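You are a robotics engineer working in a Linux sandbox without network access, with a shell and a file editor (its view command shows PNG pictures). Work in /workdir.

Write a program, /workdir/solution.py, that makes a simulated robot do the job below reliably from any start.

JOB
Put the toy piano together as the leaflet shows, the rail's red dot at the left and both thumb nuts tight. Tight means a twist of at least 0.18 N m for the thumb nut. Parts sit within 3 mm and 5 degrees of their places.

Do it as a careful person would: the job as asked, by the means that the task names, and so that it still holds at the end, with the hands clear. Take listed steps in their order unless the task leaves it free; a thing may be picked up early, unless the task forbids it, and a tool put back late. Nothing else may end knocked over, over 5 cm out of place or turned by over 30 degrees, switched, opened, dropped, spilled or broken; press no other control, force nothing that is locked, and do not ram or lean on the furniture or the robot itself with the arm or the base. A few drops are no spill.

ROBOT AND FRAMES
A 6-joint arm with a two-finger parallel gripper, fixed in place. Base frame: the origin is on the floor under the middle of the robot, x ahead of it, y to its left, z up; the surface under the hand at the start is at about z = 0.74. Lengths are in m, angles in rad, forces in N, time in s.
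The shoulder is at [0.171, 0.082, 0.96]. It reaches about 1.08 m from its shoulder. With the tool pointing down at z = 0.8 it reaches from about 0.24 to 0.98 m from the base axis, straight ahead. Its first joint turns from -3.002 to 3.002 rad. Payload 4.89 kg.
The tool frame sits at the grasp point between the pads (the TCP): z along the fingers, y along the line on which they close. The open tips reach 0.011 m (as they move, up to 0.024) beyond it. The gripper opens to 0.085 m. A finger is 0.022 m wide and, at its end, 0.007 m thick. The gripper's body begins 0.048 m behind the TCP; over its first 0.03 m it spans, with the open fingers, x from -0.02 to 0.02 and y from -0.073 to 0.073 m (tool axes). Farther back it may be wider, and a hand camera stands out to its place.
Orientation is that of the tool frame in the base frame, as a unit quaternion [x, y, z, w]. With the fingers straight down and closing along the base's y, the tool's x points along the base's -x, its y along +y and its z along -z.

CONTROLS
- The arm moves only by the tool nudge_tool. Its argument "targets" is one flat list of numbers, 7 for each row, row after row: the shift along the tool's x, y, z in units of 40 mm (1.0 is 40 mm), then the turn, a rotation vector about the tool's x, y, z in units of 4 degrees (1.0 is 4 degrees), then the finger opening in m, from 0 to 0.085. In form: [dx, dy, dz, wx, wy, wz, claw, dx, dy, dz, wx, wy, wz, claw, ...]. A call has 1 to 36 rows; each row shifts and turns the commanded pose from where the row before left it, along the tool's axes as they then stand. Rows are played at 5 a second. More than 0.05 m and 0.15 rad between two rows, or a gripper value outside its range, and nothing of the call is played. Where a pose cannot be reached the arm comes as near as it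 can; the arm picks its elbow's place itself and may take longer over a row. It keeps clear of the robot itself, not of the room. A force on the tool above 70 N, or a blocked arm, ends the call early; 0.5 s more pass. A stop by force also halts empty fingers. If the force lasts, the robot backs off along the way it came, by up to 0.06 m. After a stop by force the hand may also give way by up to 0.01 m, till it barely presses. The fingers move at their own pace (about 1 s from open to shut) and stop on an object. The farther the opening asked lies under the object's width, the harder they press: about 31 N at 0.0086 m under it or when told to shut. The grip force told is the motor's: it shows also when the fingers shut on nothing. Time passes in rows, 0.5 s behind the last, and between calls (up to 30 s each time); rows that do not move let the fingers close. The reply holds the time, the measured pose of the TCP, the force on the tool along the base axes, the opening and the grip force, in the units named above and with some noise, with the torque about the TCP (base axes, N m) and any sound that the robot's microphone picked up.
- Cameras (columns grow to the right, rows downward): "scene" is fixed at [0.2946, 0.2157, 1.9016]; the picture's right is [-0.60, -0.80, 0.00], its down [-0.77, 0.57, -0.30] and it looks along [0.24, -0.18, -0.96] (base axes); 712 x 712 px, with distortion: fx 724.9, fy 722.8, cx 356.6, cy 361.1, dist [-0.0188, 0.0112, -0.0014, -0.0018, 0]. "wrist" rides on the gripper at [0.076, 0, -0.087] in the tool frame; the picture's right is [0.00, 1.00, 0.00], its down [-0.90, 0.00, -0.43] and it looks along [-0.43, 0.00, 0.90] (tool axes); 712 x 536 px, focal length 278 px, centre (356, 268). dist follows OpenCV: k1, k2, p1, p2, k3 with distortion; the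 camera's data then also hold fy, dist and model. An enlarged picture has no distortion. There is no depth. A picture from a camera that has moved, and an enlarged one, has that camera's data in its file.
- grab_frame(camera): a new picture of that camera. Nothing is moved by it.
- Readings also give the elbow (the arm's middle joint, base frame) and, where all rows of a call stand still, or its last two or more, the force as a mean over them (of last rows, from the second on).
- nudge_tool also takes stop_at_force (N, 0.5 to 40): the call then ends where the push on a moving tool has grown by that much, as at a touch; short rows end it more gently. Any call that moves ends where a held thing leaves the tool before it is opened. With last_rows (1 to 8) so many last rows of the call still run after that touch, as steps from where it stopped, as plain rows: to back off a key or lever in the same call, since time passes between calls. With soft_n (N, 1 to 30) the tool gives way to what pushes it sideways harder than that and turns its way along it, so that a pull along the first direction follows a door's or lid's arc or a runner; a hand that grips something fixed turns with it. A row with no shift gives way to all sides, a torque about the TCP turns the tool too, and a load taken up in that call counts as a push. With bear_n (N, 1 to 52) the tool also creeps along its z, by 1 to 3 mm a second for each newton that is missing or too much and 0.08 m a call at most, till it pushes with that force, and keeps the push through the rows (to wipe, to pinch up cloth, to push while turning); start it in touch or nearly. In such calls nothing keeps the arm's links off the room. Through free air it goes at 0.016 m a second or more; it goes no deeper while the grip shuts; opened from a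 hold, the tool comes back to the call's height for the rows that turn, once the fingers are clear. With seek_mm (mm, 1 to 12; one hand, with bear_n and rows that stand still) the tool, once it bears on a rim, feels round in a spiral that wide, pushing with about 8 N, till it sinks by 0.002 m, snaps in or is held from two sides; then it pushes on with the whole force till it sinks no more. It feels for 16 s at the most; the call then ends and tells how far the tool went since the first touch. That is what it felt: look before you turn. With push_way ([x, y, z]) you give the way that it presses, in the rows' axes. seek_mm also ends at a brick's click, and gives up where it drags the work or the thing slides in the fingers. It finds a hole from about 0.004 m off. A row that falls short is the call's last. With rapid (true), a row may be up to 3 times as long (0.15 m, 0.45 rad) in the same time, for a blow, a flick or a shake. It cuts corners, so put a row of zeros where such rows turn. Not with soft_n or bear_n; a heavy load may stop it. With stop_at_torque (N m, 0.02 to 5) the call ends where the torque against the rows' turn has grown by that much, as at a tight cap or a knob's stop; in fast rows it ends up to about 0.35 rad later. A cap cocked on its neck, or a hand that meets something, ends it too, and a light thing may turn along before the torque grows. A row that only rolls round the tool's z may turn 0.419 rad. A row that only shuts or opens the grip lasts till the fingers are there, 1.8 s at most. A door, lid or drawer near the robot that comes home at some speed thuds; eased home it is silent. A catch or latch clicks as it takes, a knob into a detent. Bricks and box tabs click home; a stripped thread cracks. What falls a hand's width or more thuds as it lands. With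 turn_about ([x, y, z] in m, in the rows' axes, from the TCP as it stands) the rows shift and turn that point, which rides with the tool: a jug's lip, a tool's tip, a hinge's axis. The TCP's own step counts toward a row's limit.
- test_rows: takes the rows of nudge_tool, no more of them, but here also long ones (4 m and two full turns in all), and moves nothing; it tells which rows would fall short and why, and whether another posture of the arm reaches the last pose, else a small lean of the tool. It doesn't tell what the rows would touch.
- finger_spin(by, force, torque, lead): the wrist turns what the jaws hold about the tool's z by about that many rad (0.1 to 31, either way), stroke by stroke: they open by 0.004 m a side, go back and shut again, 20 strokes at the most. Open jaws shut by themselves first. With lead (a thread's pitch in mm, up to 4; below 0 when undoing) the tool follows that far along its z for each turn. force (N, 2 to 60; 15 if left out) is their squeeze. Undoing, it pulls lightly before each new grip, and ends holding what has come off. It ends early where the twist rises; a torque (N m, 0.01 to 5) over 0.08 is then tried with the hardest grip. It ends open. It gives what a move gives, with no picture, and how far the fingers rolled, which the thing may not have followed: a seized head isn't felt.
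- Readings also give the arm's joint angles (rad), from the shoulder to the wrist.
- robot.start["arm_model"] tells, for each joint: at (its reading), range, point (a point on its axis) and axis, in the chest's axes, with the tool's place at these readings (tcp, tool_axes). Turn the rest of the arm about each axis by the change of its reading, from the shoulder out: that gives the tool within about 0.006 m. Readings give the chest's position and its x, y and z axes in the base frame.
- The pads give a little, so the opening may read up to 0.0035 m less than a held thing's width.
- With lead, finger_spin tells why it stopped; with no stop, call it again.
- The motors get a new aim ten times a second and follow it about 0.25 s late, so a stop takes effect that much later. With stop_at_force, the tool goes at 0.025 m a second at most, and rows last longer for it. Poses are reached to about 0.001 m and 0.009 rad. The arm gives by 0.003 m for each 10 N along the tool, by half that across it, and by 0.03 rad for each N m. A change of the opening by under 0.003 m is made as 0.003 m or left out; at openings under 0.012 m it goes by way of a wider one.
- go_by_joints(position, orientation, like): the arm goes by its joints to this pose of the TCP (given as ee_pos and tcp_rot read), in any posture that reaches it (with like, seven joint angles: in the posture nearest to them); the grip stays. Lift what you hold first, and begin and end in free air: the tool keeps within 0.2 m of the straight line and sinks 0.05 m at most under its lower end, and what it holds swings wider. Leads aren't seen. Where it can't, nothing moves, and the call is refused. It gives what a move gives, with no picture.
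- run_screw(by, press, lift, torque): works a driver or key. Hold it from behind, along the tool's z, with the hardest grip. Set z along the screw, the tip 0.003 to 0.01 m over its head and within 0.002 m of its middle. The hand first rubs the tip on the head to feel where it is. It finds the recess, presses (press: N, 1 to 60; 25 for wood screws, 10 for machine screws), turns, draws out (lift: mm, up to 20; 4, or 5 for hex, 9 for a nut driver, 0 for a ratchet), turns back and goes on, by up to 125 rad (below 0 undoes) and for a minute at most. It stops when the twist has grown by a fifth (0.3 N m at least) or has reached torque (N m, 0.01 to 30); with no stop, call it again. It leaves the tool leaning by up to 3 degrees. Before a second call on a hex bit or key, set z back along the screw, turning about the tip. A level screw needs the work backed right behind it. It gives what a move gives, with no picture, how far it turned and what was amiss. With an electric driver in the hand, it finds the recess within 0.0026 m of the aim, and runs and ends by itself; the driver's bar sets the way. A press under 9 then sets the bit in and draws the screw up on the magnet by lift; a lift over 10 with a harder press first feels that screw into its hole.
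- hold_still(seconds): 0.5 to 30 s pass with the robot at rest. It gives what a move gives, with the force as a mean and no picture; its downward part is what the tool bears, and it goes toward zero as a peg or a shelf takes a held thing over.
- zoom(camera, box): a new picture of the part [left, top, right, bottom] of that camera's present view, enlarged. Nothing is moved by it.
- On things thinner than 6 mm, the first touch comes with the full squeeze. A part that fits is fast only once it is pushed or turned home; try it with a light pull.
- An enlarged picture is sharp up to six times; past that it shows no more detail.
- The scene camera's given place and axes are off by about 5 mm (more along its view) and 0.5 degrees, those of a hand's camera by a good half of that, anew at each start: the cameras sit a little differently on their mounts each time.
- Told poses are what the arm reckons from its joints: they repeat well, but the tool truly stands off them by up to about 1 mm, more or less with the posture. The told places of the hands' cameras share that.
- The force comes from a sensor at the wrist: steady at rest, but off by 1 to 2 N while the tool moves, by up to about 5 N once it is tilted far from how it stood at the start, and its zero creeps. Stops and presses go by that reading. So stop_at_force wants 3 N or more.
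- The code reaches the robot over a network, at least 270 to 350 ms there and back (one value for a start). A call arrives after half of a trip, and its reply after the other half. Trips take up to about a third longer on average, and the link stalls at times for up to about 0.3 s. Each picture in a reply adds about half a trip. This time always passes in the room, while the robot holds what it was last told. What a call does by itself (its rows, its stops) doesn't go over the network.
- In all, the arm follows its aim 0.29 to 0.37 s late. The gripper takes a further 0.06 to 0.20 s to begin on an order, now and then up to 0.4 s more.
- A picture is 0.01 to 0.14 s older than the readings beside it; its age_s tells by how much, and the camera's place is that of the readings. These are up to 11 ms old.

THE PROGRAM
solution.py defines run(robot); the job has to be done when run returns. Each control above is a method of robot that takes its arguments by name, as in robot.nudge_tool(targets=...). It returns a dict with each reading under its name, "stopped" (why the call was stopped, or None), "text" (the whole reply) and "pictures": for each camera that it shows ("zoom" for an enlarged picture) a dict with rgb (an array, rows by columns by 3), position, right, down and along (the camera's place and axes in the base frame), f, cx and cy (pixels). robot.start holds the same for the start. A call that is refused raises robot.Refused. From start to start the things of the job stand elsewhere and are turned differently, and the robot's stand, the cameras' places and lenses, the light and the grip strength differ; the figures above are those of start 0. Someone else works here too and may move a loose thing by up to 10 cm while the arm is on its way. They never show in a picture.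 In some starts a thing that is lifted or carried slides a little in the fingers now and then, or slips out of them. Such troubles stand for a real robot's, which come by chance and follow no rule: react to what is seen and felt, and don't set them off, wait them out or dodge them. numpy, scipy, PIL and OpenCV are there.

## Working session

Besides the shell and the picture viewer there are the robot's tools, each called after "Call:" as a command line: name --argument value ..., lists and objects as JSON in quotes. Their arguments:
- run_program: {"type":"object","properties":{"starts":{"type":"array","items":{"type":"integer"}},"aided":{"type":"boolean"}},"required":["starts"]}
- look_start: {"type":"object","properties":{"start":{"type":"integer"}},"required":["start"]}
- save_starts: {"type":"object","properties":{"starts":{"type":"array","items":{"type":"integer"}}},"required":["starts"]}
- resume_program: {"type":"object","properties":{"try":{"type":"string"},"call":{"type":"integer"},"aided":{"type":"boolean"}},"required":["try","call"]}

Start 0 reads:
time: 0.0
ee_pos: [0.5062, -0.3745, 1.0491]
tcp_rot: [0.0, 1.0, 0.0, 0.0]
force: [0.0, 0.0, 0.0]
torque: [0.0, 0.0, 0.0]
grip_width: 0.0851
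finger_force: 0.2
joint angles: [-0.93, 0.201, 0.0, 1.59, 1.791, 1.571, -0.93]
elbow: [0.1159, -0.0639, 1.3769]
chest position: [-0.0001, -0.0002, 0.9602]
chest axes: [[1.0, 0.0, 0.0], [0.0, 1.0, 0.0], [0.0, 0.0, 1.0]]
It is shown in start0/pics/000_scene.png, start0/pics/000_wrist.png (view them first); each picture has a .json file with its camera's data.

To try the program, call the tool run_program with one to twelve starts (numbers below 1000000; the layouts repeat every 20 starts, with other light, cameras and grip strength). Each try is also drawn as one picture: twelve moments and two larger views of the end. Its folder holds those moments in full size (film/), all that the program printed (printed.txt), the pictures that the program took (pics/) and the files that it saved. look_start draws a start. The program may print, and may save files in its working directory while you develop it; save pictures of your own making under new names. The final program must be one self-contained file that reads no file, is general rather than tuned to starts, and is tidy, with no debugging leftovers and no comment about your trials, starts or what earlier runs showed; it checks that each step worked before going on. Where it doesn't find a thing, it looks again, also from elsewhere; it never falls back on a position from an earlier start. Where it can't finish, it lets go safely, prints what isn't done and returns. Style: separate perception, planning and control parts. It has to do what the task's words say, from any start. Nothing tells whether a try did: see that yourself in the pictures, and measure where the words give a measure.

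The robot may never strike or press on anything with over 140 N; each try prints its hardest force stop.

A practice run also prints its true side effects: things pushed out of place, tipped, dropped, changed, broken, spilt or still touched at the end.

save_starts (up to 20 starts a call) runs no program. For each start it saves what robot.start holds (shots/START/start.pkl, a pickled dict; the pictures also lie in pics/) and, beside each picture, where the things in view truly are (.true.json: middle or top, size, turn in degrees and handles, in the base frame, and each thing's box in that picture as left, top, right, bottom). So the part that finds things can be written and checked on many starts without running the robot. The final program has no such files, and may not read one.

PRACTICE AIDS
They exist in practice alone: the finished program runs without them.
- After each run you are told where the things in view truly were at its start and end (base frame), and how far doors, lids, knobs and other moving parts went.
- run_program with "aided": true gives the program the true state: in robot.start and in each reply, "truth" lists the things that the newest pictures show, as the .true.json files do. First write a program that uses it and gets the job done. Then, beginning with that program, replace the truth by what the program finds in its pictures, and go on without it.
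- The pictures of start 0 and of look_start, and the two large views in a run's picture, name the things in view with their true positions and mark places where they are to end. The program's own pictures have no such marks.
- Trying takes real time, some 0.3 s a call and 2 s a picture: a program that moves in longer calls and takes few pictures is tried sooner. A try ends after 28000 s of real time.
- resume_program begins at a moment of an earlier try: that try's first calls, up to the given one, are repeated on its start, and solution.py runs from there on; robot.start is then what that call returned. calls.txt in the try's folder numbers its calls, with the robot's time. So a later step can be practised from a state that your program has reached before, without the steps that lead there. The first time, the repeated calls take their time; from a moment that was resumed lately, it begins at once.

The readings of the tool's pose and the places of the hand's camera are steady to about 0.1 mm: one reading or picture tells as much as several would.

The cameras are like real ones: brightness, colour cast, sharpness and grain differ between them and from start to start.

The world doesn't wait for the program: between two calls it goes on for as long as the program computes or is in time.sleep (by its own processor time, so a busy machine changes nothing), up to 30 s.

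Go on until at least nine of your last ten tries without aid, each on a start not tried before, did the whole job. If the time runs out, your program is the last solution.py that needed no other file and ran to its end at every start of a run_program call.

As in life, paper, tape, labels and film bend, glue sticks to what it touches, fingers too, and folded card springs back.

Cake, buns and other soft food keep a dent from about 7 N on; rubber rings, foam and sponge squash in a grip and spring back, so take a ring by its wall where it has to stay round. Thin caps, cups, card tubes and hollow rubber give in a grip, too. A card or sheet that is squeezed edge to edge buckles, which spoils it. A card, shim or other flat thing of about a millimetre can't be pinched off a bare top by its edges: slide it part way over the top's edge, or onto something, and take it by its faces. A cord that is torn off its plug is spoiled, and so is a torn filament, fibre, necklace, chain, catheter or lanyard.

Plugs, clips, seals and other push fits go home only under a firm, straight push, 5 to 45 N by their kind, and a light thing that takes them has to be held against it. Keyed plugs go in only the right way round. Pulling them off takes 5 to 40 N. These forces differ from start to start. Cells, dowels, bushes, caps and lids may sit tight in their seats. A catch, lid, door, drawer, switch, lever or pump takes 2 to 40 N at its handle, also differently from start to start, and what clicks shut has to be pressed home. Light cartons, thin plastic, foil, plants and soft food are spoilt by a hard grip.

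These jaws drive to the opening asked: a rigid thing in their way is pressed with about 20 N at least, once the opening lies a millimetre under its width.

```bash
cd /workdir; ls -laR . | head -50; cat start0/pics/*.json; nproc; free -g; python3 -c "import numpy, scipy, cv2, PIL, sys; print(numpy.__version__, scipy.__version__, cv2.__version__, PIL.__version__, sys.version)"
```

```text
.:
total 16
drwxr-xr-x  4 agent agent 4096 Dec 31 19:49 .
drwxr-xr-x 22 root  root  4096 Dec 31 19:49 ..
drwxr-xr-x  2 agent agent 4096 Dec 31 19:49 pics
drwxr-xr-x  3 agent agent 4096 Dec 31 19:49 start0

./pics:
total 8
drwxr-xr-x 2 agent agent 4096 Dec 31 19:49 .
drwxr-xr-x 4 agent agent 4096 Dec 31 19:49 ..

./start0:
total 12
drwxr-xr-x 3 agent agent 4096 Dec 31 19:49 .
drwxr-xr-x 4 agent agent 4096 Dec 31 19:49 ..
drwxr-xr-x 2 agent agent 4096 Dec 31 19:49 pics

./start0/pics:
total 1324
drwxr-xr-x 2 agent agent   4096 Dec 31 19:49 .
drwxr-xr-x 3 agent agent   4096 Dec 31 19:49 ..
-rw-r--r-- 1 agent agent    278 Jan  1  1970 000_scene.json
-rw-r--r-- 1 agent agent 756676 Jan  1  1970 000_scene.png
-rw-r--r-- 1 agent agent    194 Jan  1  1970 000_wrist.json
-rw-r--r-- 1 agent agent 580880 Jan  1  1970 000_wrist.png
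{"position": [0.2946, 0.2157, 1.9016], "right": [-0.5958, -0.8031, 0.0], "down": [-0.7673, 0.5692, -0.2953], "along": [0.2372, -0.176, -0.9554], "f": 724.9, "cx": 356.6, "cy": 361.1, "fy": 722.8, "dist": [-0.0188, 0.0112, -0.0014, -0.0018, 0], "model": "radial", "age_s": 0.115}{"position": [0.4298, -0.374, 1.136], "right": [0.0002, 1.0, 0.0001], "down": [0.9023, -0.0002, 0.4311], "along": [0.4311, 0.0001, -0.9023], "f": 278.0, "cx": 356.0, "cy": 268.0, "age_s": 0.135}2
               total        used        free      shared  buff/cache   available
Mem:               3           0           3           0           0           3
Swap:              0           0           0
2.3.5 1.16.1 4.12.0 12.3.0 3.13.15 (main, Aug  5 2026, 12:25:43) [GCC 15.3.0]
```

View /workdir/start0/pics/000_scene.png

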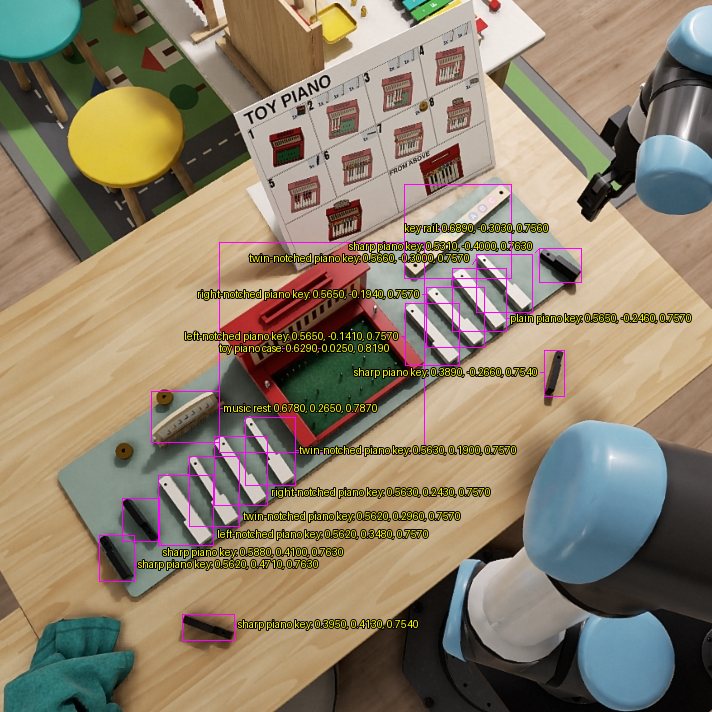

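View /workdir/start0/pics/000_wrist.png

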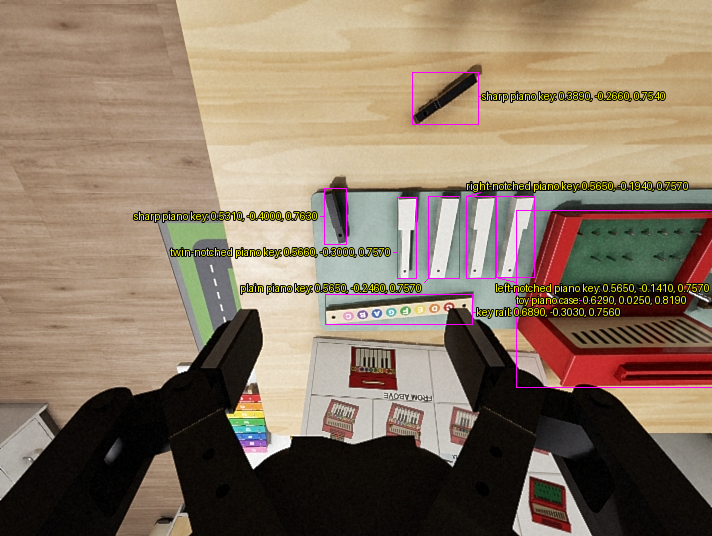

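Call:
save_starts --starts '[0,1,2,3,4,5,6,7,8,9,10,11,12,13,14,15,16,17,18,19]'

```text
shots/0: start.pkl, pics/000_scene.true.json, pics/000_wrist.true.json
shots/1: start.pkl, pics/000_scene.true.json, pics/000_wrist.true.json
shots/2: start.pkl, pics/000_scene.true.json, pics/000_wrist.true.json
shots/3: start.pkl, pics/000_scene.true.json, pics/000_wrist.true.json
shots/4: start.pkl, pics/000_scene.true.json, pics/000_wrist.true.json
shots/5: start.pkl, pics/000_scene.true.json, pics/000_wrist.true.json
shots/6: start.pkl, pics/000_scene.true.json, pics/000_wrist.true.json
shots/7: start.pkl, pics/000_scene.true.json, pics/000_wrist.true.json
shots/8: start.pkl, pics/000_scene.true.json, pics/000_wrist.true.json
shots/9: start.pkl, pics/000_scene.true.json, pics/000_wrist.true.json
shots/10: start.pkl, pics/000_scene.true.json, pics/000_wrist.true.json
shots/11: start.pkl, pics/000_scene.true.json, pics/000_wrist.true.json
shots/12: start.pkl, pics/000_scene.true.json, pics/000_wrist.true.json
shots/13: start.pkl, pics/000_scene.true.json, pics/000_wrist.true.json
shots/14: start.pkl, pics/000_scene.true.json, pics/000_wrist.true.json
shots/15: start.pkl, pics/000_scene.true.json, pics/000_wrist.true.json
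shots/16: start.pkl, pics/000_scene.true.json, pics/000_wrist.true.json
shots/17: start.pkl, pics/000_scene.true.json, pics/000_wrist.true.json
shots/18: start.pkl, pics/000_scene.true.json, pics/000_wrist.true.json
shots/19: start.pkl, pics/000_scene.true.json, pics/000_wrist.true.json
```

```bash
cd /workdir; ls -R shots | head -30; ls pics | head; cat shots/0/pics/*scene*.true.json
```

```text
shots:
0
1
10
11
12
13
14
15
16
17
18
19
2
3
4
5
6
7
8
9

shots/0:
pics
start.pkl

shots/0/pics:
000_scene.json
000_scene.png
000_scene.true.json
{"time_s": 0.0, "things": [{"name": "toy piano case", "centre": [0.629, 0.025, 0.819], "size": [0.246, 0.208, 0.14], "yaw": -90.0, "tilt": 0, "foot_top_z": [0.749, 0.889], "box": [219, 242, 424, 452]}, {"name": "right-notched piano key", "centre": [0.565, -0.194, 0.757], "size": [0.022, 0.12, 0.017], "yaw": -88.0, "tilt": 0, "foot_top_z": [0.749, 0.766], "box": [426, 287, 484, 347]}, {"name": "twin-notched piano key", "centre": [0.563, 0.19, 0.757], "size": [0.022, 0.12, 0.017], "yaw": -92.0, "tilt": 0, "foot_top_z": [0.749, 0.766], "box": [245, 417, 295, 485]}, {"name": "left-notched piano key", "centre": [0.562, 0.348, 0.757], "size": [0.022, 0.12, 0.017], "yaw": -88.0, "tilt": 0, "foot_top_z": [0.749, 0.766], "box": [158, 475, 213, 545]}, {"name": "right-notched piano key", "centre": [0.563, 0.243, 0.757], "size": [0.022, 0.12, 0.017], "yaw": -92.0, "tilt": 0, "foot_top_z": [0.749, 0.766], "box": [214, 436, 267, 505]}, {"name": "twin-notched piano key", "centre": [0.566, -0.3, 0.757], "size": [0.022, 0.12, 0.017], "yaw": -88.0, "tilt": 0, "foot_top_z": [0.749, 0.766], "box": [476, 254, 532, 312]}, {"name": "twin-notched piano key", "centre": [0.562, 0.296, 0.757], "size": [0.022, 0.12, 0.017], "yaw": -92.0, "tilt": 0, "foot_top_z":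 [0.749, 0.766], "box": [189, 456, 239, 526]}, {"name": "left-notched piano key", "centre": [0.565, -0.141, 0.757], "size": [0.022, 0.12, 0.017], "yaw": -88.0, "tilt": 0, "foot_top_z": [0.749, 0.766], "box": [405, 303, 459, 365]}, {"name": "plain piano key", "centre": [0.565, -0.246, 0.757], "size": [0.022, 0.12, 0.017], "yaw": -92.0, "tilt": 0, "foot_top_z": [0.749, 0.766], "box": [452, 268, 506, 331]}, {"name": "sharp piano key", "centre": [0.395, 0.413, 0.754], "size": [0.011, 0.076, 0.028], "yaw": 124.0, "tilt": 0, "foot_top_z": [0.74, 0.768], "box": [182, 614, 234, 640]}, {"name": "sharp piano key", "centre": [0.588, 0.41, 0.763], "size": [0.011, 0.076, 0.028], "yaw": 94.0, "tilt": 0, "foot_top_z": [0.749, 0.777], "box": [122, 498, 159, 541]}, {"name": "sharp piano key", "centre": [0.562, 0.471, 0.763], "size": [0.011, 0.076, 0.028], "yaw": -89.0, "tilt": 0, "foot_top_z": [0.749, 0.777], "box": [99, 535, 134, 581]}, {"name": "sharp piano key", "centre": [0.389, -0.266, 0.754], "size": [0.011, 0.076, 0.028], "yaw": -145.0, "tilt": 0, "foot_top_z": [0.74, 0.768], "box": [544, 350, 564, 396]}, {"name": "sharp piano key", "centre": [0.531, -0.4, 0.763], "size": [0.011, 0.076, 0.028], "yaw": -77.0, "tilt": 0, "foot_top_z": [0.749, 0.777], "box": [539, 248, 581, 282]}, {"name": "key rail", "centre": [0.689, -0.303, 0.756], "size": [0.238, 0.026, 0.014], "yaw": -84.0, "tilt": 0, "foot_top_z": [0.749, 0.763], "box": [404, 184, 511, 278]}, {"name": "music rest", "centre": [0.678, 0.265, 0.787], "size": [0.11, 0.006, 0.076], "yaw": -90.0, "tilt": 0, "foot_top_z": [0.749, 0.825], "box": [151, 391, 219, 442]}]}
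```

```bash
cd /workdir; python3 -c "
import pickle, json
s=pickle.load(open('shots/0/start.pkl','rb'))
for k,v in s.items():
    if k=='pictures':
        for c,p in v.items(): print(c,{a:(b if a!='rgb' else b.shape) for a,b in p.items()})
    else: print(k,repr(v))
"
python3 -c "
from PIL import Image
ims=[Image.open(f'/workdir/shots/{i}/pics/000_scene.png') for i in range(20)]
print([i.size for i in ims])
for k in range(0,20,4):
    m=Image.new('RGB',(1424,1424))
    for j in range(4): m.paste(ims[k+j],((j%2)*712,(j//2)*712))
    m.save(f'/tmp/m{k}.png')
"
```

```text
stopped None
text 'time: 0.0\nee_pos: [0.5062, -0.3745, 1.0491]\ntcp_rot: [0.0, 1.0, 0.0, 0.0]\nforce: [0.0, 0.0, 0.0]\ntorque: [0.0, 0.0, 0.0]\ngrip_width: 0.0851\nfinger_force: 0.2\njoint angles: [-0.93, 0.201, 0.0, 1.59, 1.791, 1.571, -0.93]\nelbow: [0.1159, -0.0639, 1.3769]\nchest position: [-0.0001, -0.0002, 0.9602]\nchest axes: [[1.0, 0.0, 0.0], [0.0, 1.0, 0.0], [0.0, 0.0, 1.0]]'
time 0.0
ee_pos [0.5062, -0.3745, 1.0491]
tcp_rot [0.0, 1.0, 0.0, 0.0]
force [0.0, 0.0, 0.0]
torque [0.0, 0.0, 0.0]
grip_width 0.0851
finger_force 0.2
joint angles [-0.93, 0.201, 0.0, 1.59, 1.791, 1.571, -0.93]
elbow [0.1159, -0.0639, 1.3769]
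chest position [-0.0001, -0.0002, 0.9602]
chest axes [[1.0, 0.0, 0.0], [0.0, 1.0, 0.0], [0.0, 0.0, 1.0]]
scene {'position': array([0.2946, 0.2157, 1.9016]), 'right': array([-0.5958, -0.8031,  0.    ]), 'down': array([-0.7673,  0.5692, -0.2953]), 'along': array([ 0.2372, -0.176 , -0.9554]), 'f': 724.9, 'cx': 356.6, 'cy': 361.1, 'fy': 722.8, 'dist': array([-0.0188,  0.0112, -0.0014, -0.0018,  0.    ]), 'model': 'radial', 'age_s': 0.115, 'rgb': (712, 712, 3)}
wrist {'position': array([ 0.4298, -0.374 ,  1.136 ]), 'right': array([2.e-04, 1.e+00, 1.e-04]), 'down': array([ 9.023e-01, -2.000e-04,  4.311e-01]), 'along': array([ 4.311e-01,  1.000e-04, -9.023e-01]), 'f': 278.0, 'cx': 356.0, 'cy': 268.0, 'age_s': 0.135, 'rgb': (536, 712, 3)}
arm_model {'at': [-0.93044, 0.20001, 0.0, 1.59069, 1.79053, 1.57062, -0.93044], 'range': [[-2.96706, 2.96706], [-1.65806, 1.95477], [0.0, 0.0], [0.03491, 2.86234], [-1.15192, 4.76475], [-2.96706, 2.96706], [-3.05433, 3.05433]], 'point': [[0.06, 0.0, 0.0], [0.1707, 0.0825, 0.0], [0.1707, 0.0825, 0.0], [0.116, -0.0635, 0.4165], [0.3446, -0.3703, 0.3311], [0.4465, -0.2944, 0.3311], [0.5062, -0.3746, 0.231]], 'axis': [[0.0, 0.0, 1.0], [0.8019, 0.5975, 0.0], [0.0, 0.0, 0.0], [0.8019, 0.5975, 0.0], [-0.8019, -0.5975, 0.0], [-0.5975, 0.8019, 0.0001], [0.0, 0.0002, -1.0]], 'slides': [False, False, False, False, False, False, False], 'tcp': [0.5062, -0.3745, 0.089], 'tool_axes': [[-1.0, 0.0, 0.0], [0.0, 1.0, 0.0002], [0.0, 0.0002, -1.0]]}
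[(712, 712), (712, 712), (712, 712), (712, 712), (712, 712), (712, 712), (712, 712), (712, 712), (712, 712), (712, 712), (712, 712), (712, 712), (712, 712), (712, 712), (712, 712), (712, 712), (712, 712), (712, 712), (712, 712), (712, 712)]
```

View /tmp/m0.png

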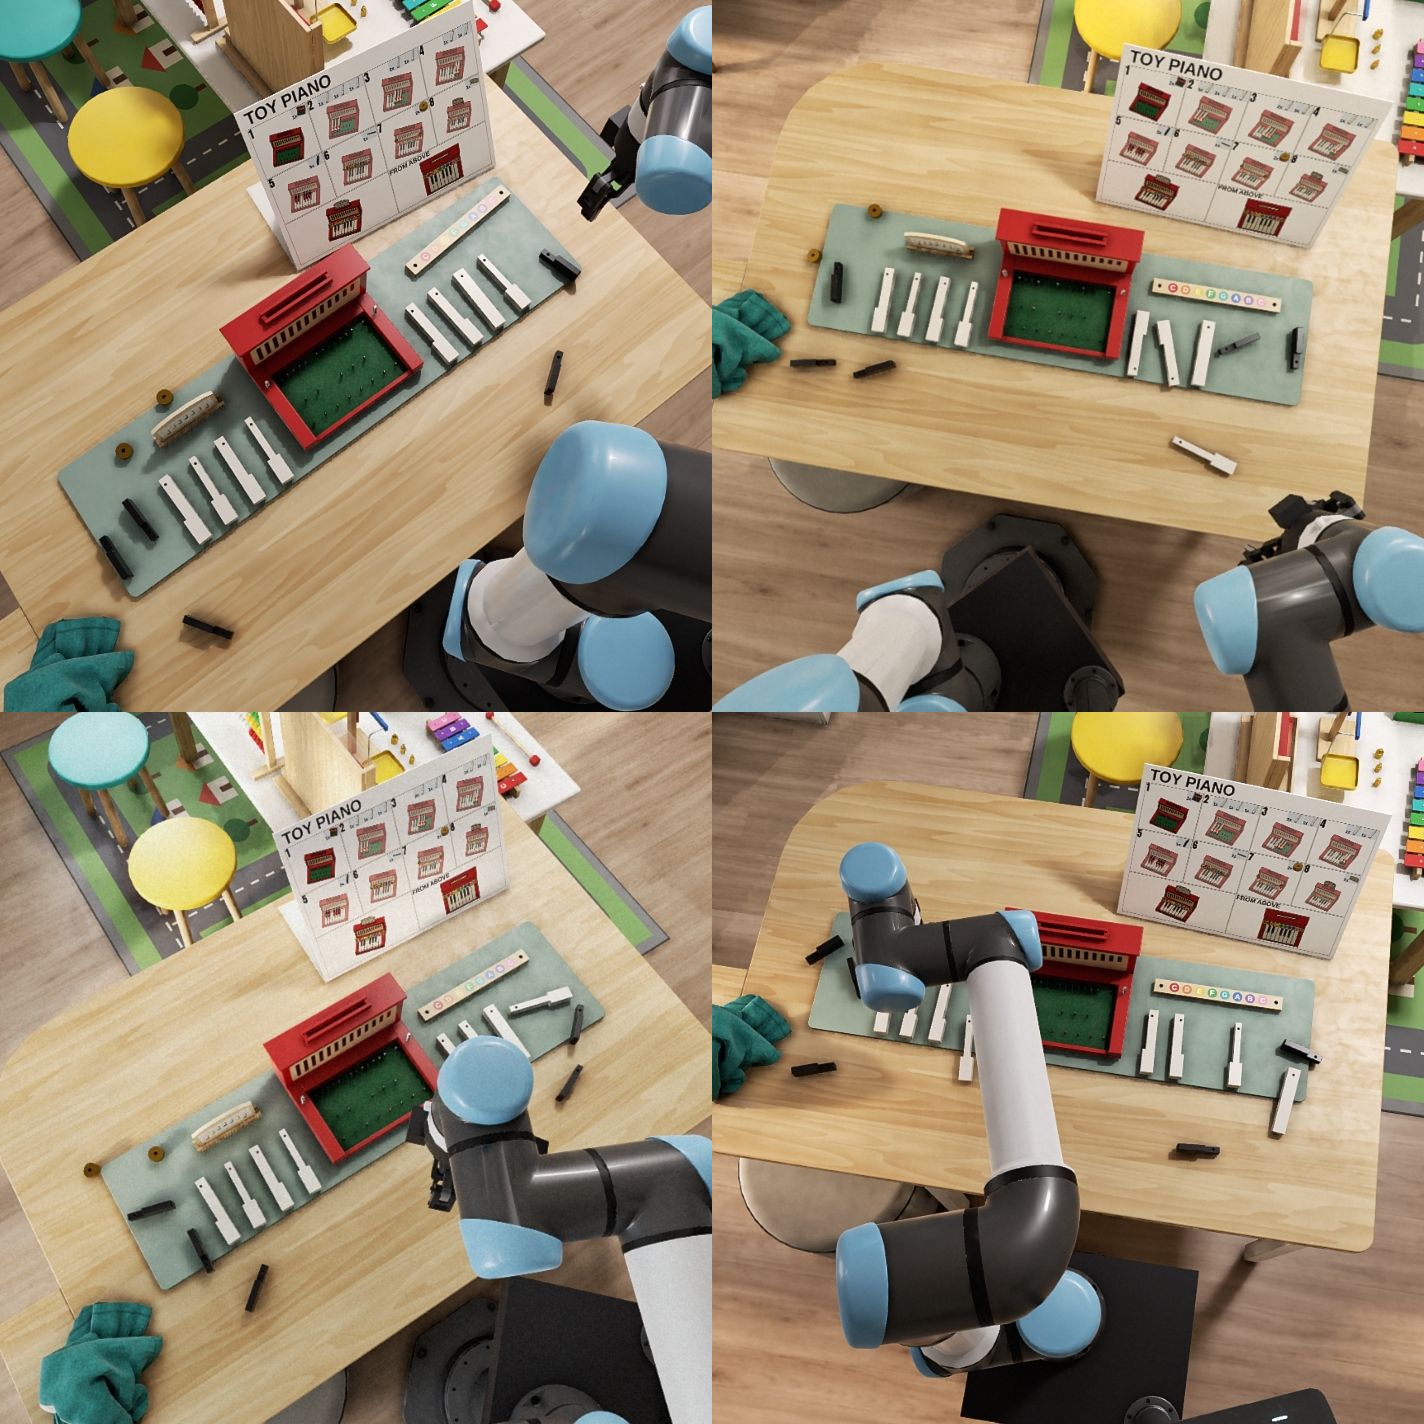

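View /tmp/m4.png

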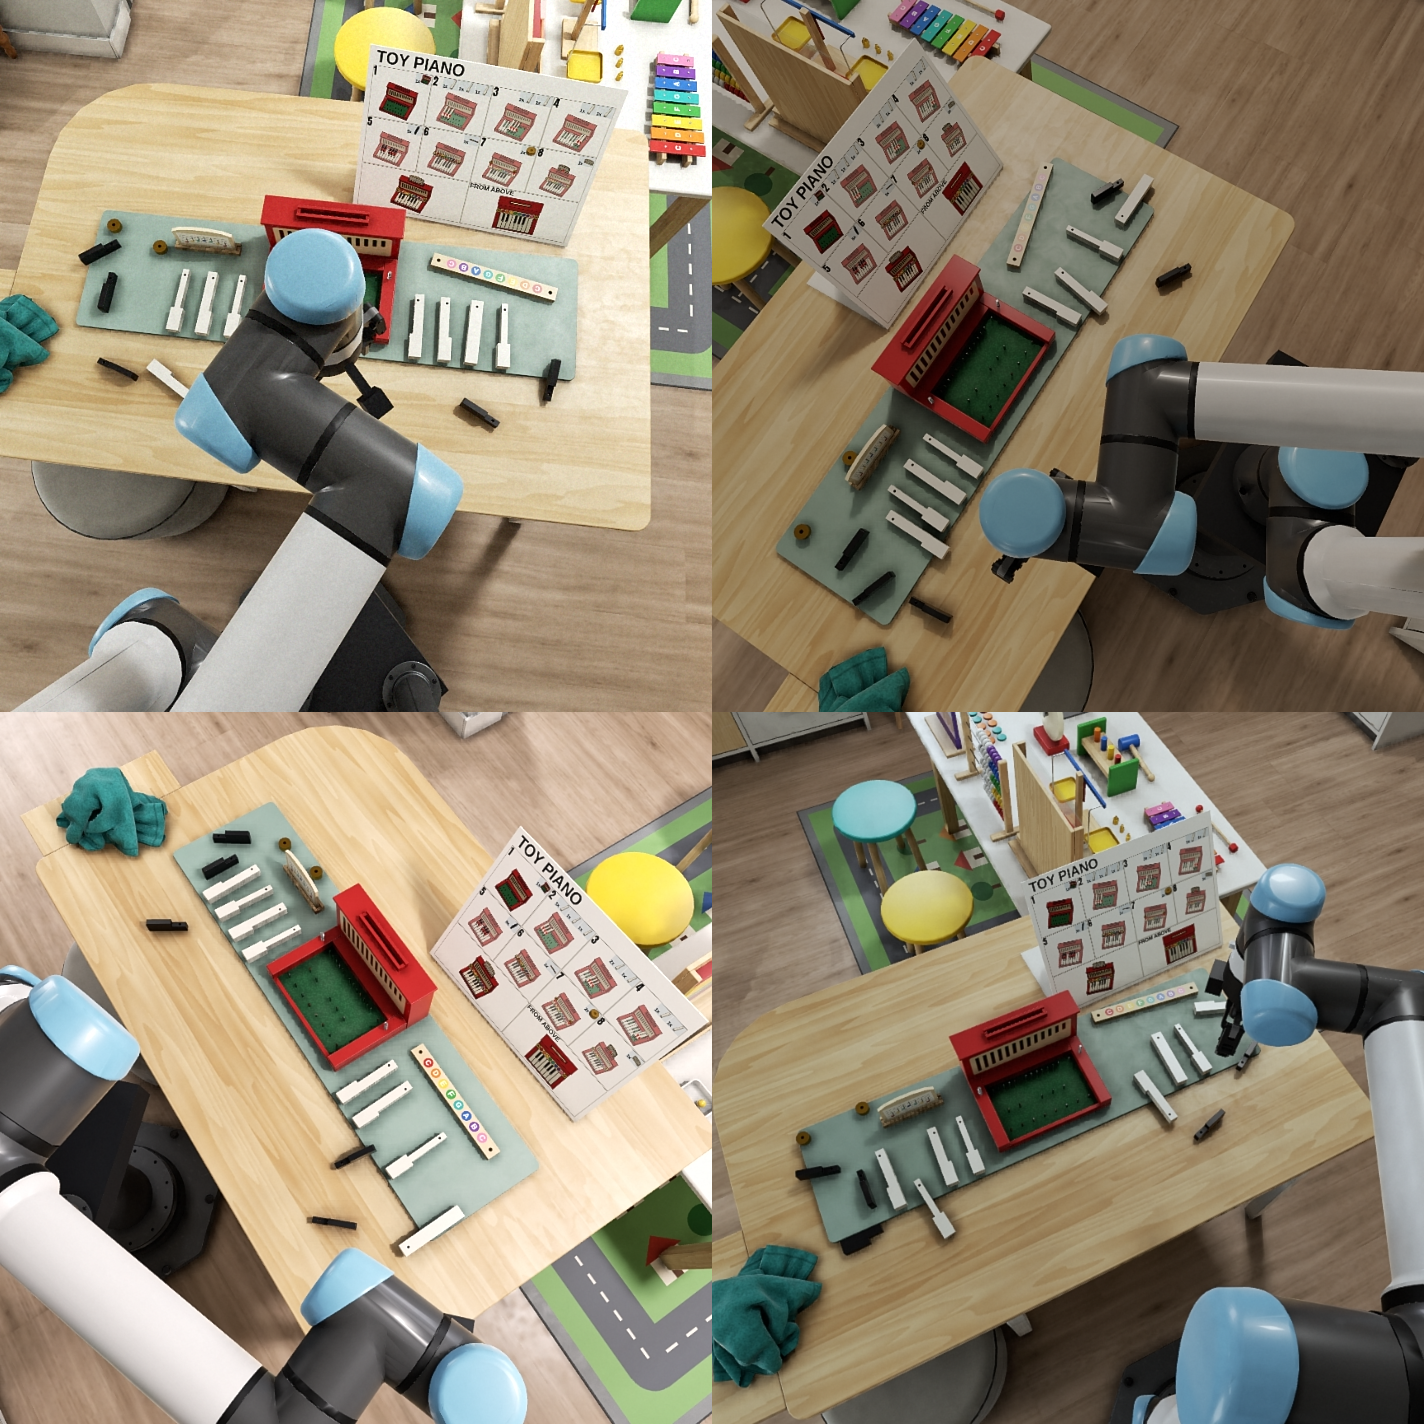

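View /tmp/m8.png

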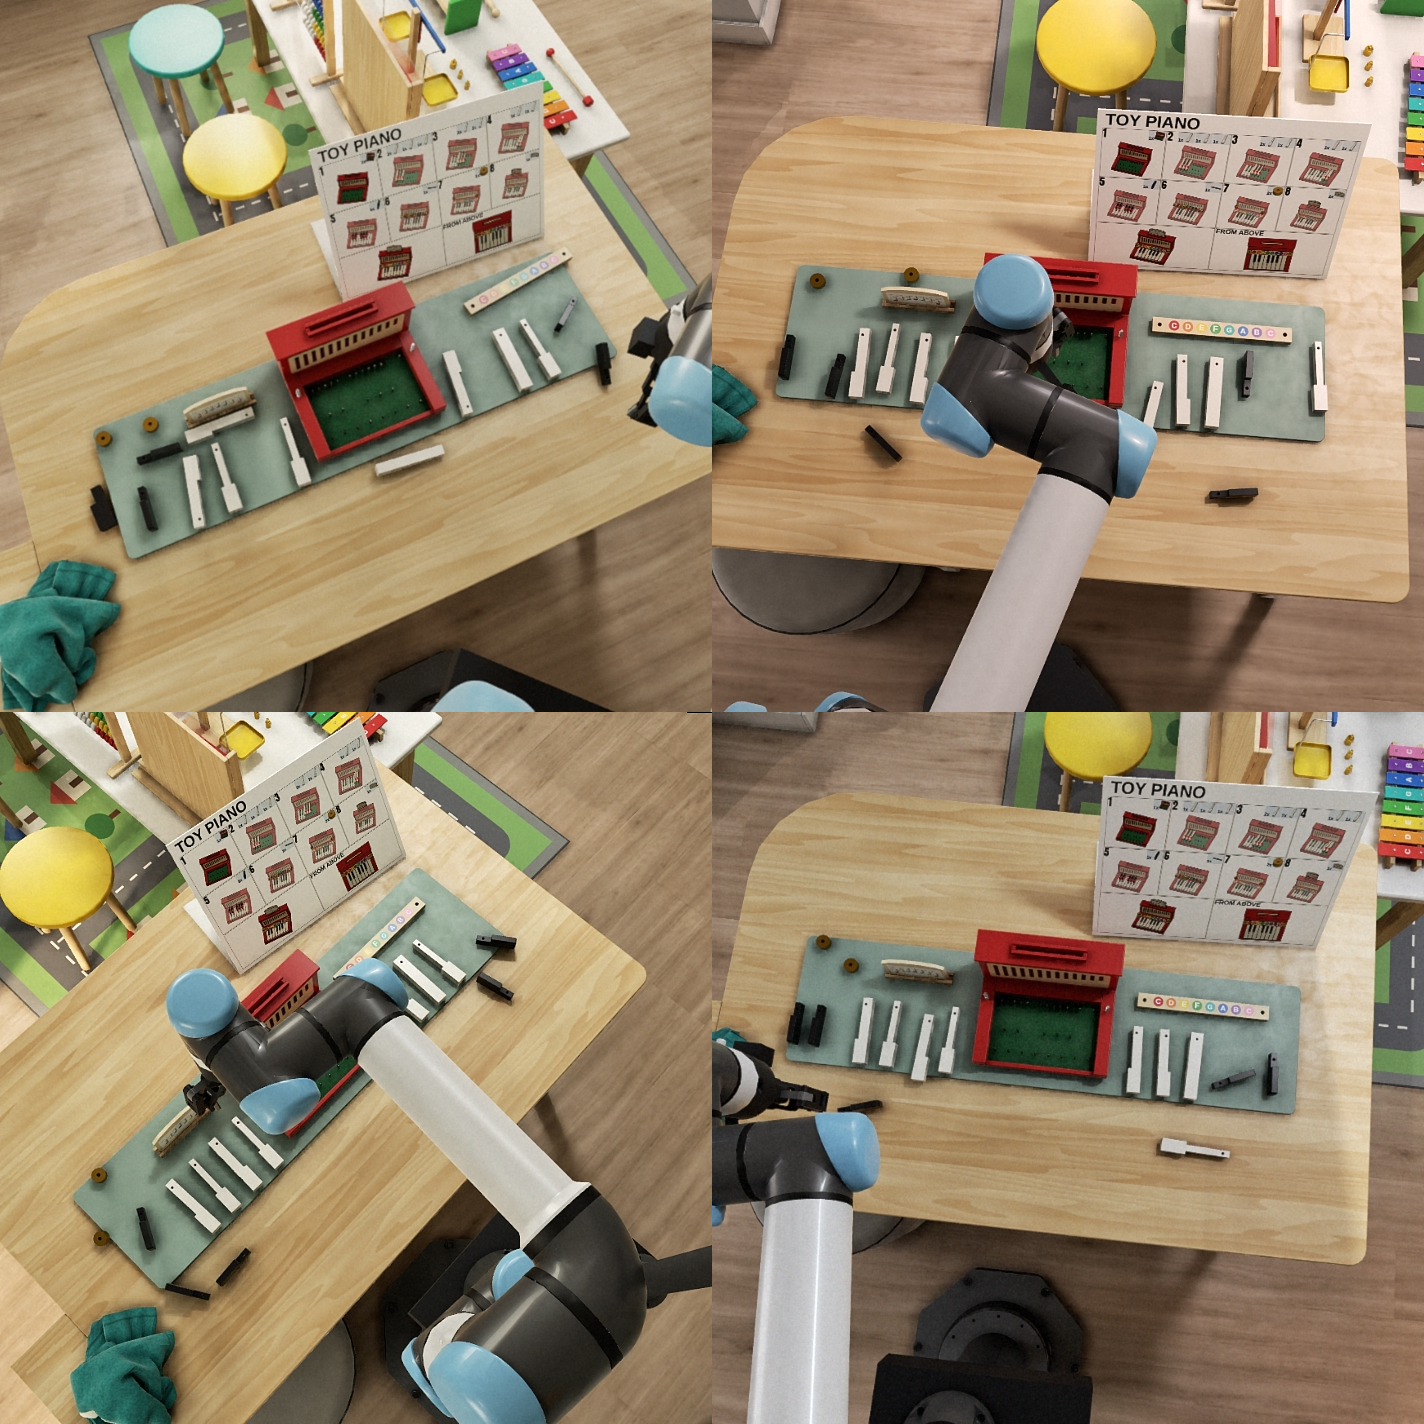

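```bash
cd /workdir; python3 -c "
import pickle, json
import numpy as np
for i in range(20):
    s=pickle.load(open(f'shots/{i}/start.pkl','rb'))
    T={}
    for c in ('scene','wrist'):
        for t in json.load(open(f'shots/{i}/pics/000_{c}.true.json'))['things']:
            T[(t['name'],tuple(t['centre']))]=t
    p=s['pictures']['scene'];w=s['pictures']['wrist']
    print(i,s['ee_pos'],s['tcp_rot'],s['chest position'],p['position'],p['f'],w['f'],w.get('dist'))
    print('   ',' | '.join(f\"{t['name'].split()[0][:5]} {t['centre'][0]:.3f},{t['centre'][1]:.3f},{t['foot_top_z'][0]:.3f} {t['yaw']:.0f}{'' if t['tilt']==0 else ' TILT'}\" for t in sorted(T.values(),key=lambda t:t['name'])))
"
```

```text
0 [0.5062, -0.3745, 1.0491] [0.0, 1.0, 0.0, 0.0] [-0.0001, -0.0002, 0.9602] [0.2946 0.2157 1.9016] 724.9 278.0 None
    key 0.689,-0.303,0.749 -84 | left- 0.562,0.348,0.749 -88 | left- 0.565,-0.141,0.749 -88 | music 0.678,0.265,0.749 -90 | plain 0.565,-0.246,0.749 -92 | right 0.565,-0.194,0.749 -88 | right 0.563,0.243,0.749 -92 | sharp 0.395,0.413,0.740 124 | sharp 0.588,0.410,0.749 94 | sharp 0.562,0.471,0.749 -89 | sharp 0.389,-0.266,0.740 -145 | sharp 0.531,-0.400,0.749 -77 | toy 0.629,0.025,0.749 -90 | twin- 0.563,0.190,0.749 -92 | twin- 0.566,-0.300,0.749 -88 | twin- 0.562,0.296,0.749 -92
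1 [0.029, -0.5272, 1.1001] [-0.001, 1.0, 0.0, 0.0] [0.0001, -0.0001, 0.9601] [ 0.2726 -0.373   1.8815] 623.8 278.0 None
    key 0.333,-0.756,0.749 -135 | left- 0.681,-0.251,0.749 -133 | left- 0.344,-0.585,0.749 45 | music 0.703,-0.391,0.749 -135 | plain 0.261,-0.671,0.749 -137 | right 0.299,-0.618,0.749 63 | right 0.607,-0.325,0.749 -137 | sharp 0.758,-0.199,0.749 -125 | sharp 0.584,-0.164,0.740 -18 | sharp 0.659,-0.080,0.740 148 | sharp 0.237,-0.734,0.749 -13 | sharp 0.169,-0.815,0.749 49 | toy 0.498,-0.526,0.749 -135 | twin- 0.569,-0.363,0.749 -137 | twin- 0.113,-0.564,0.740 -62 | twin- 0.644,-0.288,0.749 -137
2 [0.3174, -0.3059, 1.0928] [0.0, 1.0, -0.002, 0.0] [-0.0, 0.0002, 0.96] [ 0.3836 -0.093   1.9219] 695.6 278.0 None
    key 0.297,-0.721,0.749 -135 | left- 0.645,-0.216,0.749 -133 | left- 0.300,-0.562,0.749 -133 | music 0.668,-0.356,0.749 -135 | plain 0.226,-0.636,0.749 -137 | right 0.262,-0.599,0.749 -133 | right 0.571,-0.290,0.749 -137 | sharp 0.651,-0.148,0.749 41 | sharp 0.750,-0.191,0.749 -61 | sharp 0.548,-0.112,0.740 175 | sharp 0.099,-0.571,0.740 157 | sharp 0.102,-0.683,0.749 177 | toy 0.463,-0.491,0.749 -135 | twin- 0.534,-0.328,0.749 -137 | twin- 0.174,-0.713,0.749 -60 | twin- 0.609,-0.253,0.749 -137
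3 [0.5228, 0.2976, 1.0489] [-0.001, 1.0, 0.0, 0.001] [-0.0001, -0.0002, 0.9599] [ 0.0524 -0.0113  2.2419] 858.4 278.0 None
    key 0.670,-0.200,0.749 -90 | left- 0.559,0.404,0.749 -88 | left- 0.559,-0.085,0.749 -88 | music 0.674,0.320,0.749 -90 | plain 0.487,-0.342,0.740 -97 TILT | right 0.559,-0.138,0.749 -88 | right 0.559,0.299,0.749 -92 | sharp 0.415,0.507,0.740 -161 | sharp 0.642,0.539,0.749 44 | sharp 0.597,0.469,0.749 117 | sharp 0.376,-0.197,0.740 -175 | sharp 0.582,-0.362,0.749 164 | toy 0.624,0.080,0.749 -90 | twin- 0.496,0.238,0.740 -85 TILT | twin- 0.559,-0.244,0.749 -88 | twin- 0.559,0.352,0.749 -92
4 [0.3161, -0.3423, 1.1264] [0.0, 1.0, 0.0, 0.0] [-0.0, 0.0001, 0.9599] [ 0.1471 -0.2461  1.8572] 640.8 278.0 None
    key 0.355,-0.737,0.749 34 | left- 0.555,-0.157,0.740 104 | left- 0.370,-0.562,0.749 -133 | music 0.738,-0.356,0.749 -135 | plain 0.296,-0.636,0.749 -137 | right 0.333,-0.599,0.749 -133 | right 0.642,-0.290,0.749 -137 | sharp 0.853,-0.189,0.749 173 | sharp 0.775,-0.157,0.749 -136 | sharp 0.643,-0.089,0.740 -63 | sharp 0.177,-0.548,0.740 107 | sharp 0.142,-0.685,0.740 38 TILT | toy 0.533,-0.491,0.749 -135 | twin- 0.604,-0.327,0.749 -137 | twin- 0.258,-0.674,0.749 -133 | twin- 0.679,-0.252,0.749 -137
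5 [0.3548, 0.2773, 1.0328] [0.0, 1.0, 0.001, 0.0] [0.0001, 0.0, 0.9601] [0.2967 0.2912 1.8933] 638.6 278.0 None
    key 0.705,-0.233,0.749 -74 | left- 0.537,0.390,0.749 -90 | left- 0.565,-0.086,0.749 -88 | music 0.677,0.320,0.749 -90 | plain 0.545,-0.368,0.749 0 | right 0.534,-0.144,0.749 -102 | right 0.562,0.298,0.749 -92 | sharp 0.448,0.477,0.740 -83 | sharp 0.616,0.467,0.749 -1 | sharp 0.547,0.498,0.749 -20 | sharp 0.399,-0.269,0.740 151 | sharp 0.601,-0.358,0.749 157 | toy 0.629,0.080,0.749 -90 | twin- 0.563,0.245,0.749 -92 | twin- 0.566,-0.245,0.749 -88 | twin- 0.562,0.351,0.749 -92
6 [-0.1411, -0.763, 1.044] [-0.001, 1.0, 0.0, 0.0] [0.0003, 0.0001, 0.96] [-0.0705 -0.6483  1.879 ] 658.6 278.0 None
    key 0.262,-0.756,0.749 -135 | left- 0.610,-0.251,0.749 -133 | left- 0.264,-0.597,0.749 -133 | music 0.632,-0.391,0.749 -135 | plain 0.029,-0.757,0.749 46 | right 0.227,-0.635,0.749 -133 | right 0.536,-0.325,0.749 -137 | sharp 0.642,-0.220,0.749 -134 | sharp 0.495,-0.151,0.740 -167 | sharp 0.712,-0.223,0.749 11 | sharp 0.008,-0.595,0.740 3 | sharp 0.125,-0.606,0.740 37 TILT | toy 0.427,-0.526,0.749 -135 | twin- 0.498,-0.363,0.749 -137 | twin- 0.152,-0.710,0.749 -133 | twin- 0.573,-0.288,0.749 -137
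7 [0.2939, -0.54, 1.0835] [0.0, 1.0, 0.0, 0.0] [-0.0002, -0.0001, 0.9602] [ 0.3666 -0.0032  1.8938] 630.8 278.0 None
    key 0.450,-0.749,0.749 -141 | left- 0.787,-0.216,0.749 -133 | left- 0.292,-0.796,0.749 116 | music 0.809,-0.356,0.749 -135 | plain 0.367,-0.636,0.749 -137 | right 0.369,-0.543,0.749 51 | right 0.713,-0.290,0.749 -137 | sharp 0.818,-0.184,0.749 -134 | sharp 0.786,-0.100,0.740 -56 TILT | sharp 0.917,-0.182,0.749 121 | sharp 0.252,-0.524,0.740 -28 | sharp 0.216,-0.698,0.749 -15 | toy 0.604,-0.490,0.749 -135 | twin- 0.675,-0.327,0.749 -137 | twin- 0.329,-0.674,0.749 -133 | twin- 0.688,-0.194,0.740 -126 TILT
8 [0.0812, -0.5912, 1.0727] [0.0, 1.0, 0.0, 0.0] [-0.0, -0.0, 0.9599] [ 0.3127 -0.1793  1.8713] 674.6 278.0 None
    key 0.260,-0.866,0.749 -127 | left- 0.643,-0.283,0.749 36 | left- 0.300,-0.628,0.749 37 | music 0.668,-0.427,0.749 -135 | plain 0.226,-0.707,0.749 -137 | right 0.332,-0.466,0.734 40 TILT | right 0.655,-0.400,0.749 134 | sharp 0.729,-0.317,0.749 -49 | sharp 0.704,-0.228,0.749 -136 | sharp 0.781,-0.200,0.740 68 TILT | sharp 0.158,-0.832,0.749 170 | sharp 0.068,-0.758,0.740 28 TILT | toy 0.463,-0.561,0.749 -135 | twin- 0.520,-0.406,0.749 -138 | twin- 0.187,-0.745,0.749 -133 | twin- 0.609,-0.323,0.749 -137
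9 [0.4091, -0.3974, 1.1083] [0.0, 1.0, 0.0, 0.0] [0.0, 0.0002, 0.96] [ 0.1365 -0.2262  2.1972] 893.2 278.0 None
    key 0.333,-0.756,0.749 -135 | left- 0.681,-0.251,0.749 -133 | left- 0.301,-0.560,0.749 -145 | music 0.703,-0.391,0.749 -135 | plain 0.261,-0.671,0.749 -137 | right 0.298,-0.635,0.749 -133 | right 0.607,-0.325,0.749 -137 | sharp 0.688,-0.207,0.749 -141 | sharp 0.549,-0.198,0.740 -84 | sharp 0.768,-0.164,0.749 -134 | sharp 0.248,-0.735,0.749 43 | sharp 0.116,-0.582,0.740 -38 | toy 0.498,-0.526,0.749 -135 | twin- 0.569,-0.363,0.749 -137 | twin- 0.167,-0.826,0.749 -132 | twin- 0.656,-0.295,0.749 -138
10 [0.5541, 0.0826, 1.1076] [0.0, 1.0, 0.0, 0.0] [-0.0001, 0.0001, 0.96] [0.1958 0.2214 2.2083] 831.3 278.0 None
    key 0.670,-0.350,0.749 -90 | left- 0.559,0.254,0.749 -88 | left- 0.559,-0.235,0.749 -88 | music 0.674,0.170,0.749 -90 | plain 0.559,-0.340,0.749 -92 | right 0.559,-0.288,0.749 -88 | right 0.559,0.148,0.749 -92 | sharp 0.589,0.336,0.749 -117 | sharp 0.433,0.277,0.740 -176 | sharp 0.459,0.359,0.740 119 TILT | sharp 0.445,-0.432,0.740 100 | sharp 0.504,-0.502,0.749 -56 | toy 0.624,-0.070,0.749 -90 | twin- 0.559,0.096,0.749 -92 | twin- 0.559,-0.394,0.749 -88 | twin- 0.559,0.202,0.749 -92
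11 [0.5449, 0.2482, 1.0381] [0.0, 1.0, 0.0, -0.001] [-0.0001, 0.0002, 0.9601] [ 0.4714 -0.1405  1.9012] 652.5 278.0 None
    key 0.820,-0.350,0.749 -90 | left- 0.709,0.254,0.749 -88 | left- 0.709,-0.235,0.749 -88 | music 0.824,0.170,0.749 -90 | plain 0.709,-0.340,0.749 -92 | right 0.709,-0.288,0.749 -88 | right 0.690,0.140,0.749 -93 | sharp 0.571,0.241,0.740 17 | sharp 0.709,0.337,0.749 -91 | sharp 0.709,0.376,0.749 -89 | sharp 0.692,-0.412,0.749 24 | sharp 0.709,-0.482,0.749 -89 | toy 0.774,-0.070,0.749 -90 | twin- 0.709,0.096,0.749 -92 | twin- 0.562,-0.356,0.740 177 | twin- 0.709,0.202,0.749 -92
12 [0.1012, -0.5221, 1.0576] [0.0, 1.0, 0.0, 0.0] [0.0001, -0.0002, 0.96] [ 0.1266 -0.4636  1.9117] 701.4 278.0 None
    key 0.191,-0.859,0.749 -65 | left- 0.681,-0.251,0.749 -133 | left- 0.279,-0.555,0.740 -141 TILT | music 0.703,-0.391,0.749 -135 | plain 0.261,-0.671,0.749 -137 | right 0.253,-0.746,0.749 48 | right 0.607,-0.325,0.749 -137 | sharp 0.729,-0.244,0.749 49 | sharp 0.649,-0.147,0.740 59 TILT | sharp 0.786,-0.181,0.749 -22 | sharp 0.191,-0.742,0.749 -136 | sharp 0.038,-0.698,0.740 148 | toy 0.498,-0.526,0.749 -135 | twin- 0.569,-0.363,0.749 -137 | twin- 0.150,-0.632,0.740 45 TILT | twin- 0.644,-0.288,0.749 -137
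13 [0.1325, -0.602, 1.0815] [-0.001, 1.0, 0.0, 0.0] [-0.0, 0.0, 0.96] [ 0.1862 -0.3208  1.8822] 696.4 278.0 None
    key 0.267,-0.835,0.749 43 | left- 0.481,-0.155,0.740 -71 | left- 0.264,-0.597,0.749 -133 | music 0.632,-0.391,0.749 -135 | plain 0.190,-0.671,0.749 -137 | right 0.227,-0.635,0.749 -133 | right 0.536,-0.325,0.749 -137 | sharp 0.662,-0.281,0.749 -91 | sharp 0.669,-0.192,0.749 -136 | sharp 0.697,-0.165,0.749 -134 | sharp 0.120,-0.742,0.749 -136 | sharp 0.016,-0.635,0.740 112 | toy 0.427,-0.526,0.749 -135 | twin- 0.498,-0.363,0.749 -137 | twin- 0.152,-0.710,0.749 -133 | twin- 0.573,-0.288,0.749 -137
14 [0.4355, 0.1813, 1.0703] [0.0, 1.0, 0.0, 0.0] [0.0001, 0.0001, 0.96] [0.2806 0.1762 1.9115] 586.5 278.0 None
    key 0.686,-0.246,0.749 -83 | left- 0.559,0.454,0.749 -88 | left- 0.559,-0.035,0.749 -88 | music 0.674,0.370,0.749 -90 | plain 0.559,-0.140,0.749 -92 | right 0.516,-0.088,0.749 93 | right 0.559,0.349,0.749 -92 | sharp 0.559,0.498,0.749 -89 | sharp 0.559,0.537,0.749 -91 | sharp 0.559,0.576,0.749 -89 | sharp 0.414,-0.301,0.740 -98 | sharp 0.431,-0.187,0.740 131 | toy 0.624,0.130,0.749 -90 | twin- 0.559,0.296,0.749 -92 | twin- 0.559,-0.194,0.749 -88 | twin- 0.436,0.468,0.740 -167
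15 [0.2883, -0.5773, 1.084] [0.0, 1.0, 0.0, 0.0] [-0.0001, -0.0001, 0.9601] [-0.123  -0.4381  2.1823] 790.3 278.0 None
    key 0.250,-0.853,0.749 39 | left- 0.576,-0.186,0.740 -117 TILT | left- 0.264,-0.597,0.749 -133 | music 0.632,-0.391,0.749 -135 | plain 0.190,-0.671,0.749 -137 | right 0.227,-0.635,0.749 -133 | right 0.536,-0.325,0.749 -137 | sharp 0.581,-0.066,0.740 -54 | sharp 0.675,-0.167,0.749 -107 | sharp 0.755,-0.215,0.749 -52 | sharp 0.127,-0.779,0.749 -102 | sharp 0.019,-0.720,0.740 -142 TILT | toy 0.427,-0.526,0.749 -135 | twin- 0.498,-0.363,0.749 -137 | twin- 0.143,-0.700,0.749 60 | twin- 0.573,-0.288,0.749 -137
16 [0.3154, -0.4027, 1.0525] [0.0, 1.0, 0.0, 0.0] [0.0002, 0.0001, 0.96] [ 0.1321 -0.1764  2.1948] 836.2 278.0 None
    key 0.368,-0.721,0.749 -135 | left- 0.716,-0.216,0.749 -133 | left- 0.370,-0.562,0.749 -133 | music 0.738,-0.356,0.749 -135 | plain 0.296,-0.636,0.749 -137 | right 0.434,-0.367,0.734 50 TILT | right 0.642,-0.290,0.749 -137 | sharp 0.748,-0.184,0.749 -134 | sharp 0.790,-0.145,0.749 -170 | sharp 0.738,-0.074,0.740 -77 TILT | sharp 0.226,-0.707,0.749 -136 | sharp 0.149,-0.713,0.749 -73 | toy 0.533,-0.491,0.749 -135 | twin- 0.604,-0.327,0.749 -137 | twin- 0.258,-0.674,0.749 -133 | twin- 0.669,-0.242,0.749 42
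17 [0.1562, -0.4786, 1.0955] [0.0, 1.0, 0.0, 0.0] [-0.0001, 0.0001, 0.9601] [ 0.2186 -0.3697  1.8917] 673.7 278.0 None
    key 0.288,-0.845,0.749 69 | left- 0.645,-0.287,0.749 -133 | left- 0.299,-0.633,0.749 -133 | music 0.668,-0.427,0.749 -135 | plain 0.225,-0.707,0.749 -137 | right 0.262,-0.670,0.749 -133 | right 0.571,-0.361,0.749 -137 | sharp 0.677,-0.255,0.749 -134 | sharp 0.666,-0.184,0.749 -125 | sharp 0.574,-0.210,0.740 143 | sharp 0.168,-0.779,0.749 49 | sharp 0.125,-0.807,0.749 -134 | toy 0.462,-0.561,0.749 -135 | twin- 0.534,-0.398,0.749 -137 | twin- 0.187,-0.745,0.749 -133 | twin- 0.609,-0.323,0.749 -137
18 [0.1193, -0.5508, 1.0646] [-0.001, 1.0, 0.0, 0.0] [-0.0, 0.0001, 0.9601] [0.3317 0.0721 2.2412] 900.1 278.0 None
    key 0.291,-0.835,0.749 -134 | left- 0.717,-0.225,0.749 -134 | left- 0.367,-0.567,0.749 -134 | music 0.738,-0.366,0.749 -136 | plain 0.292,-0.640,0.749 -138 | right 0.330,-0.604,0.749 -134 | right 0.642,-0.298,0.749 -138 | sharp 0.809,-0.219,0.749 -149 | sharp 0.713,-0.096,0.740 86 TILT | sharp 0.805,-0.139,0.749 -135 | sharp 0.118,-0.545,0.740 132 | sharp 0.220,-0.763,0.749 11 | toy 0.531,-0.498,0.749 -136 | twin- 0.604,-0.335,0.749 -138 | twin- 0.209,-0.643,0.749 -128 | twin- 0.680,-0.261,0.749 -138
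19 [0.043, -0.5741, 1.0623] [0.0, 1.0, 0.0, 0.0] [0.0001, -0.0, 0.96] [ 0.2296 -0.2783  1.9485] 718.7 278.0 None
    key 0.361,-0.850,0.749 -123 | left- 0.721,-0.287,0.749 -133 | left- 0.377,-0.634,0.749 -133 | music 0.744,-0.427,0.749 -135 | plain 0.083,-0.626,0.740 -86 | right 0.339,-0.672,0.749 -133 | right 0.647,-0.361,0.749 -137 | sharp 0.688,-0.161,0.740 158 | sharp 0.780,-0.228,0.749 -136 | sharp 0.808,-0.200,0.749 -134 | sharp 0.216,-0.649,0.740 -32 | sharp 0.198,-0.859,0.749 -160 | toy 0.539,-0.562,0.749 -135 | twin- 0.610,-0.399,0.749 -137 | twin- 0.265,-0.747,0.749 -133 | twin- 0.685,-0.324,0.749 -137
```

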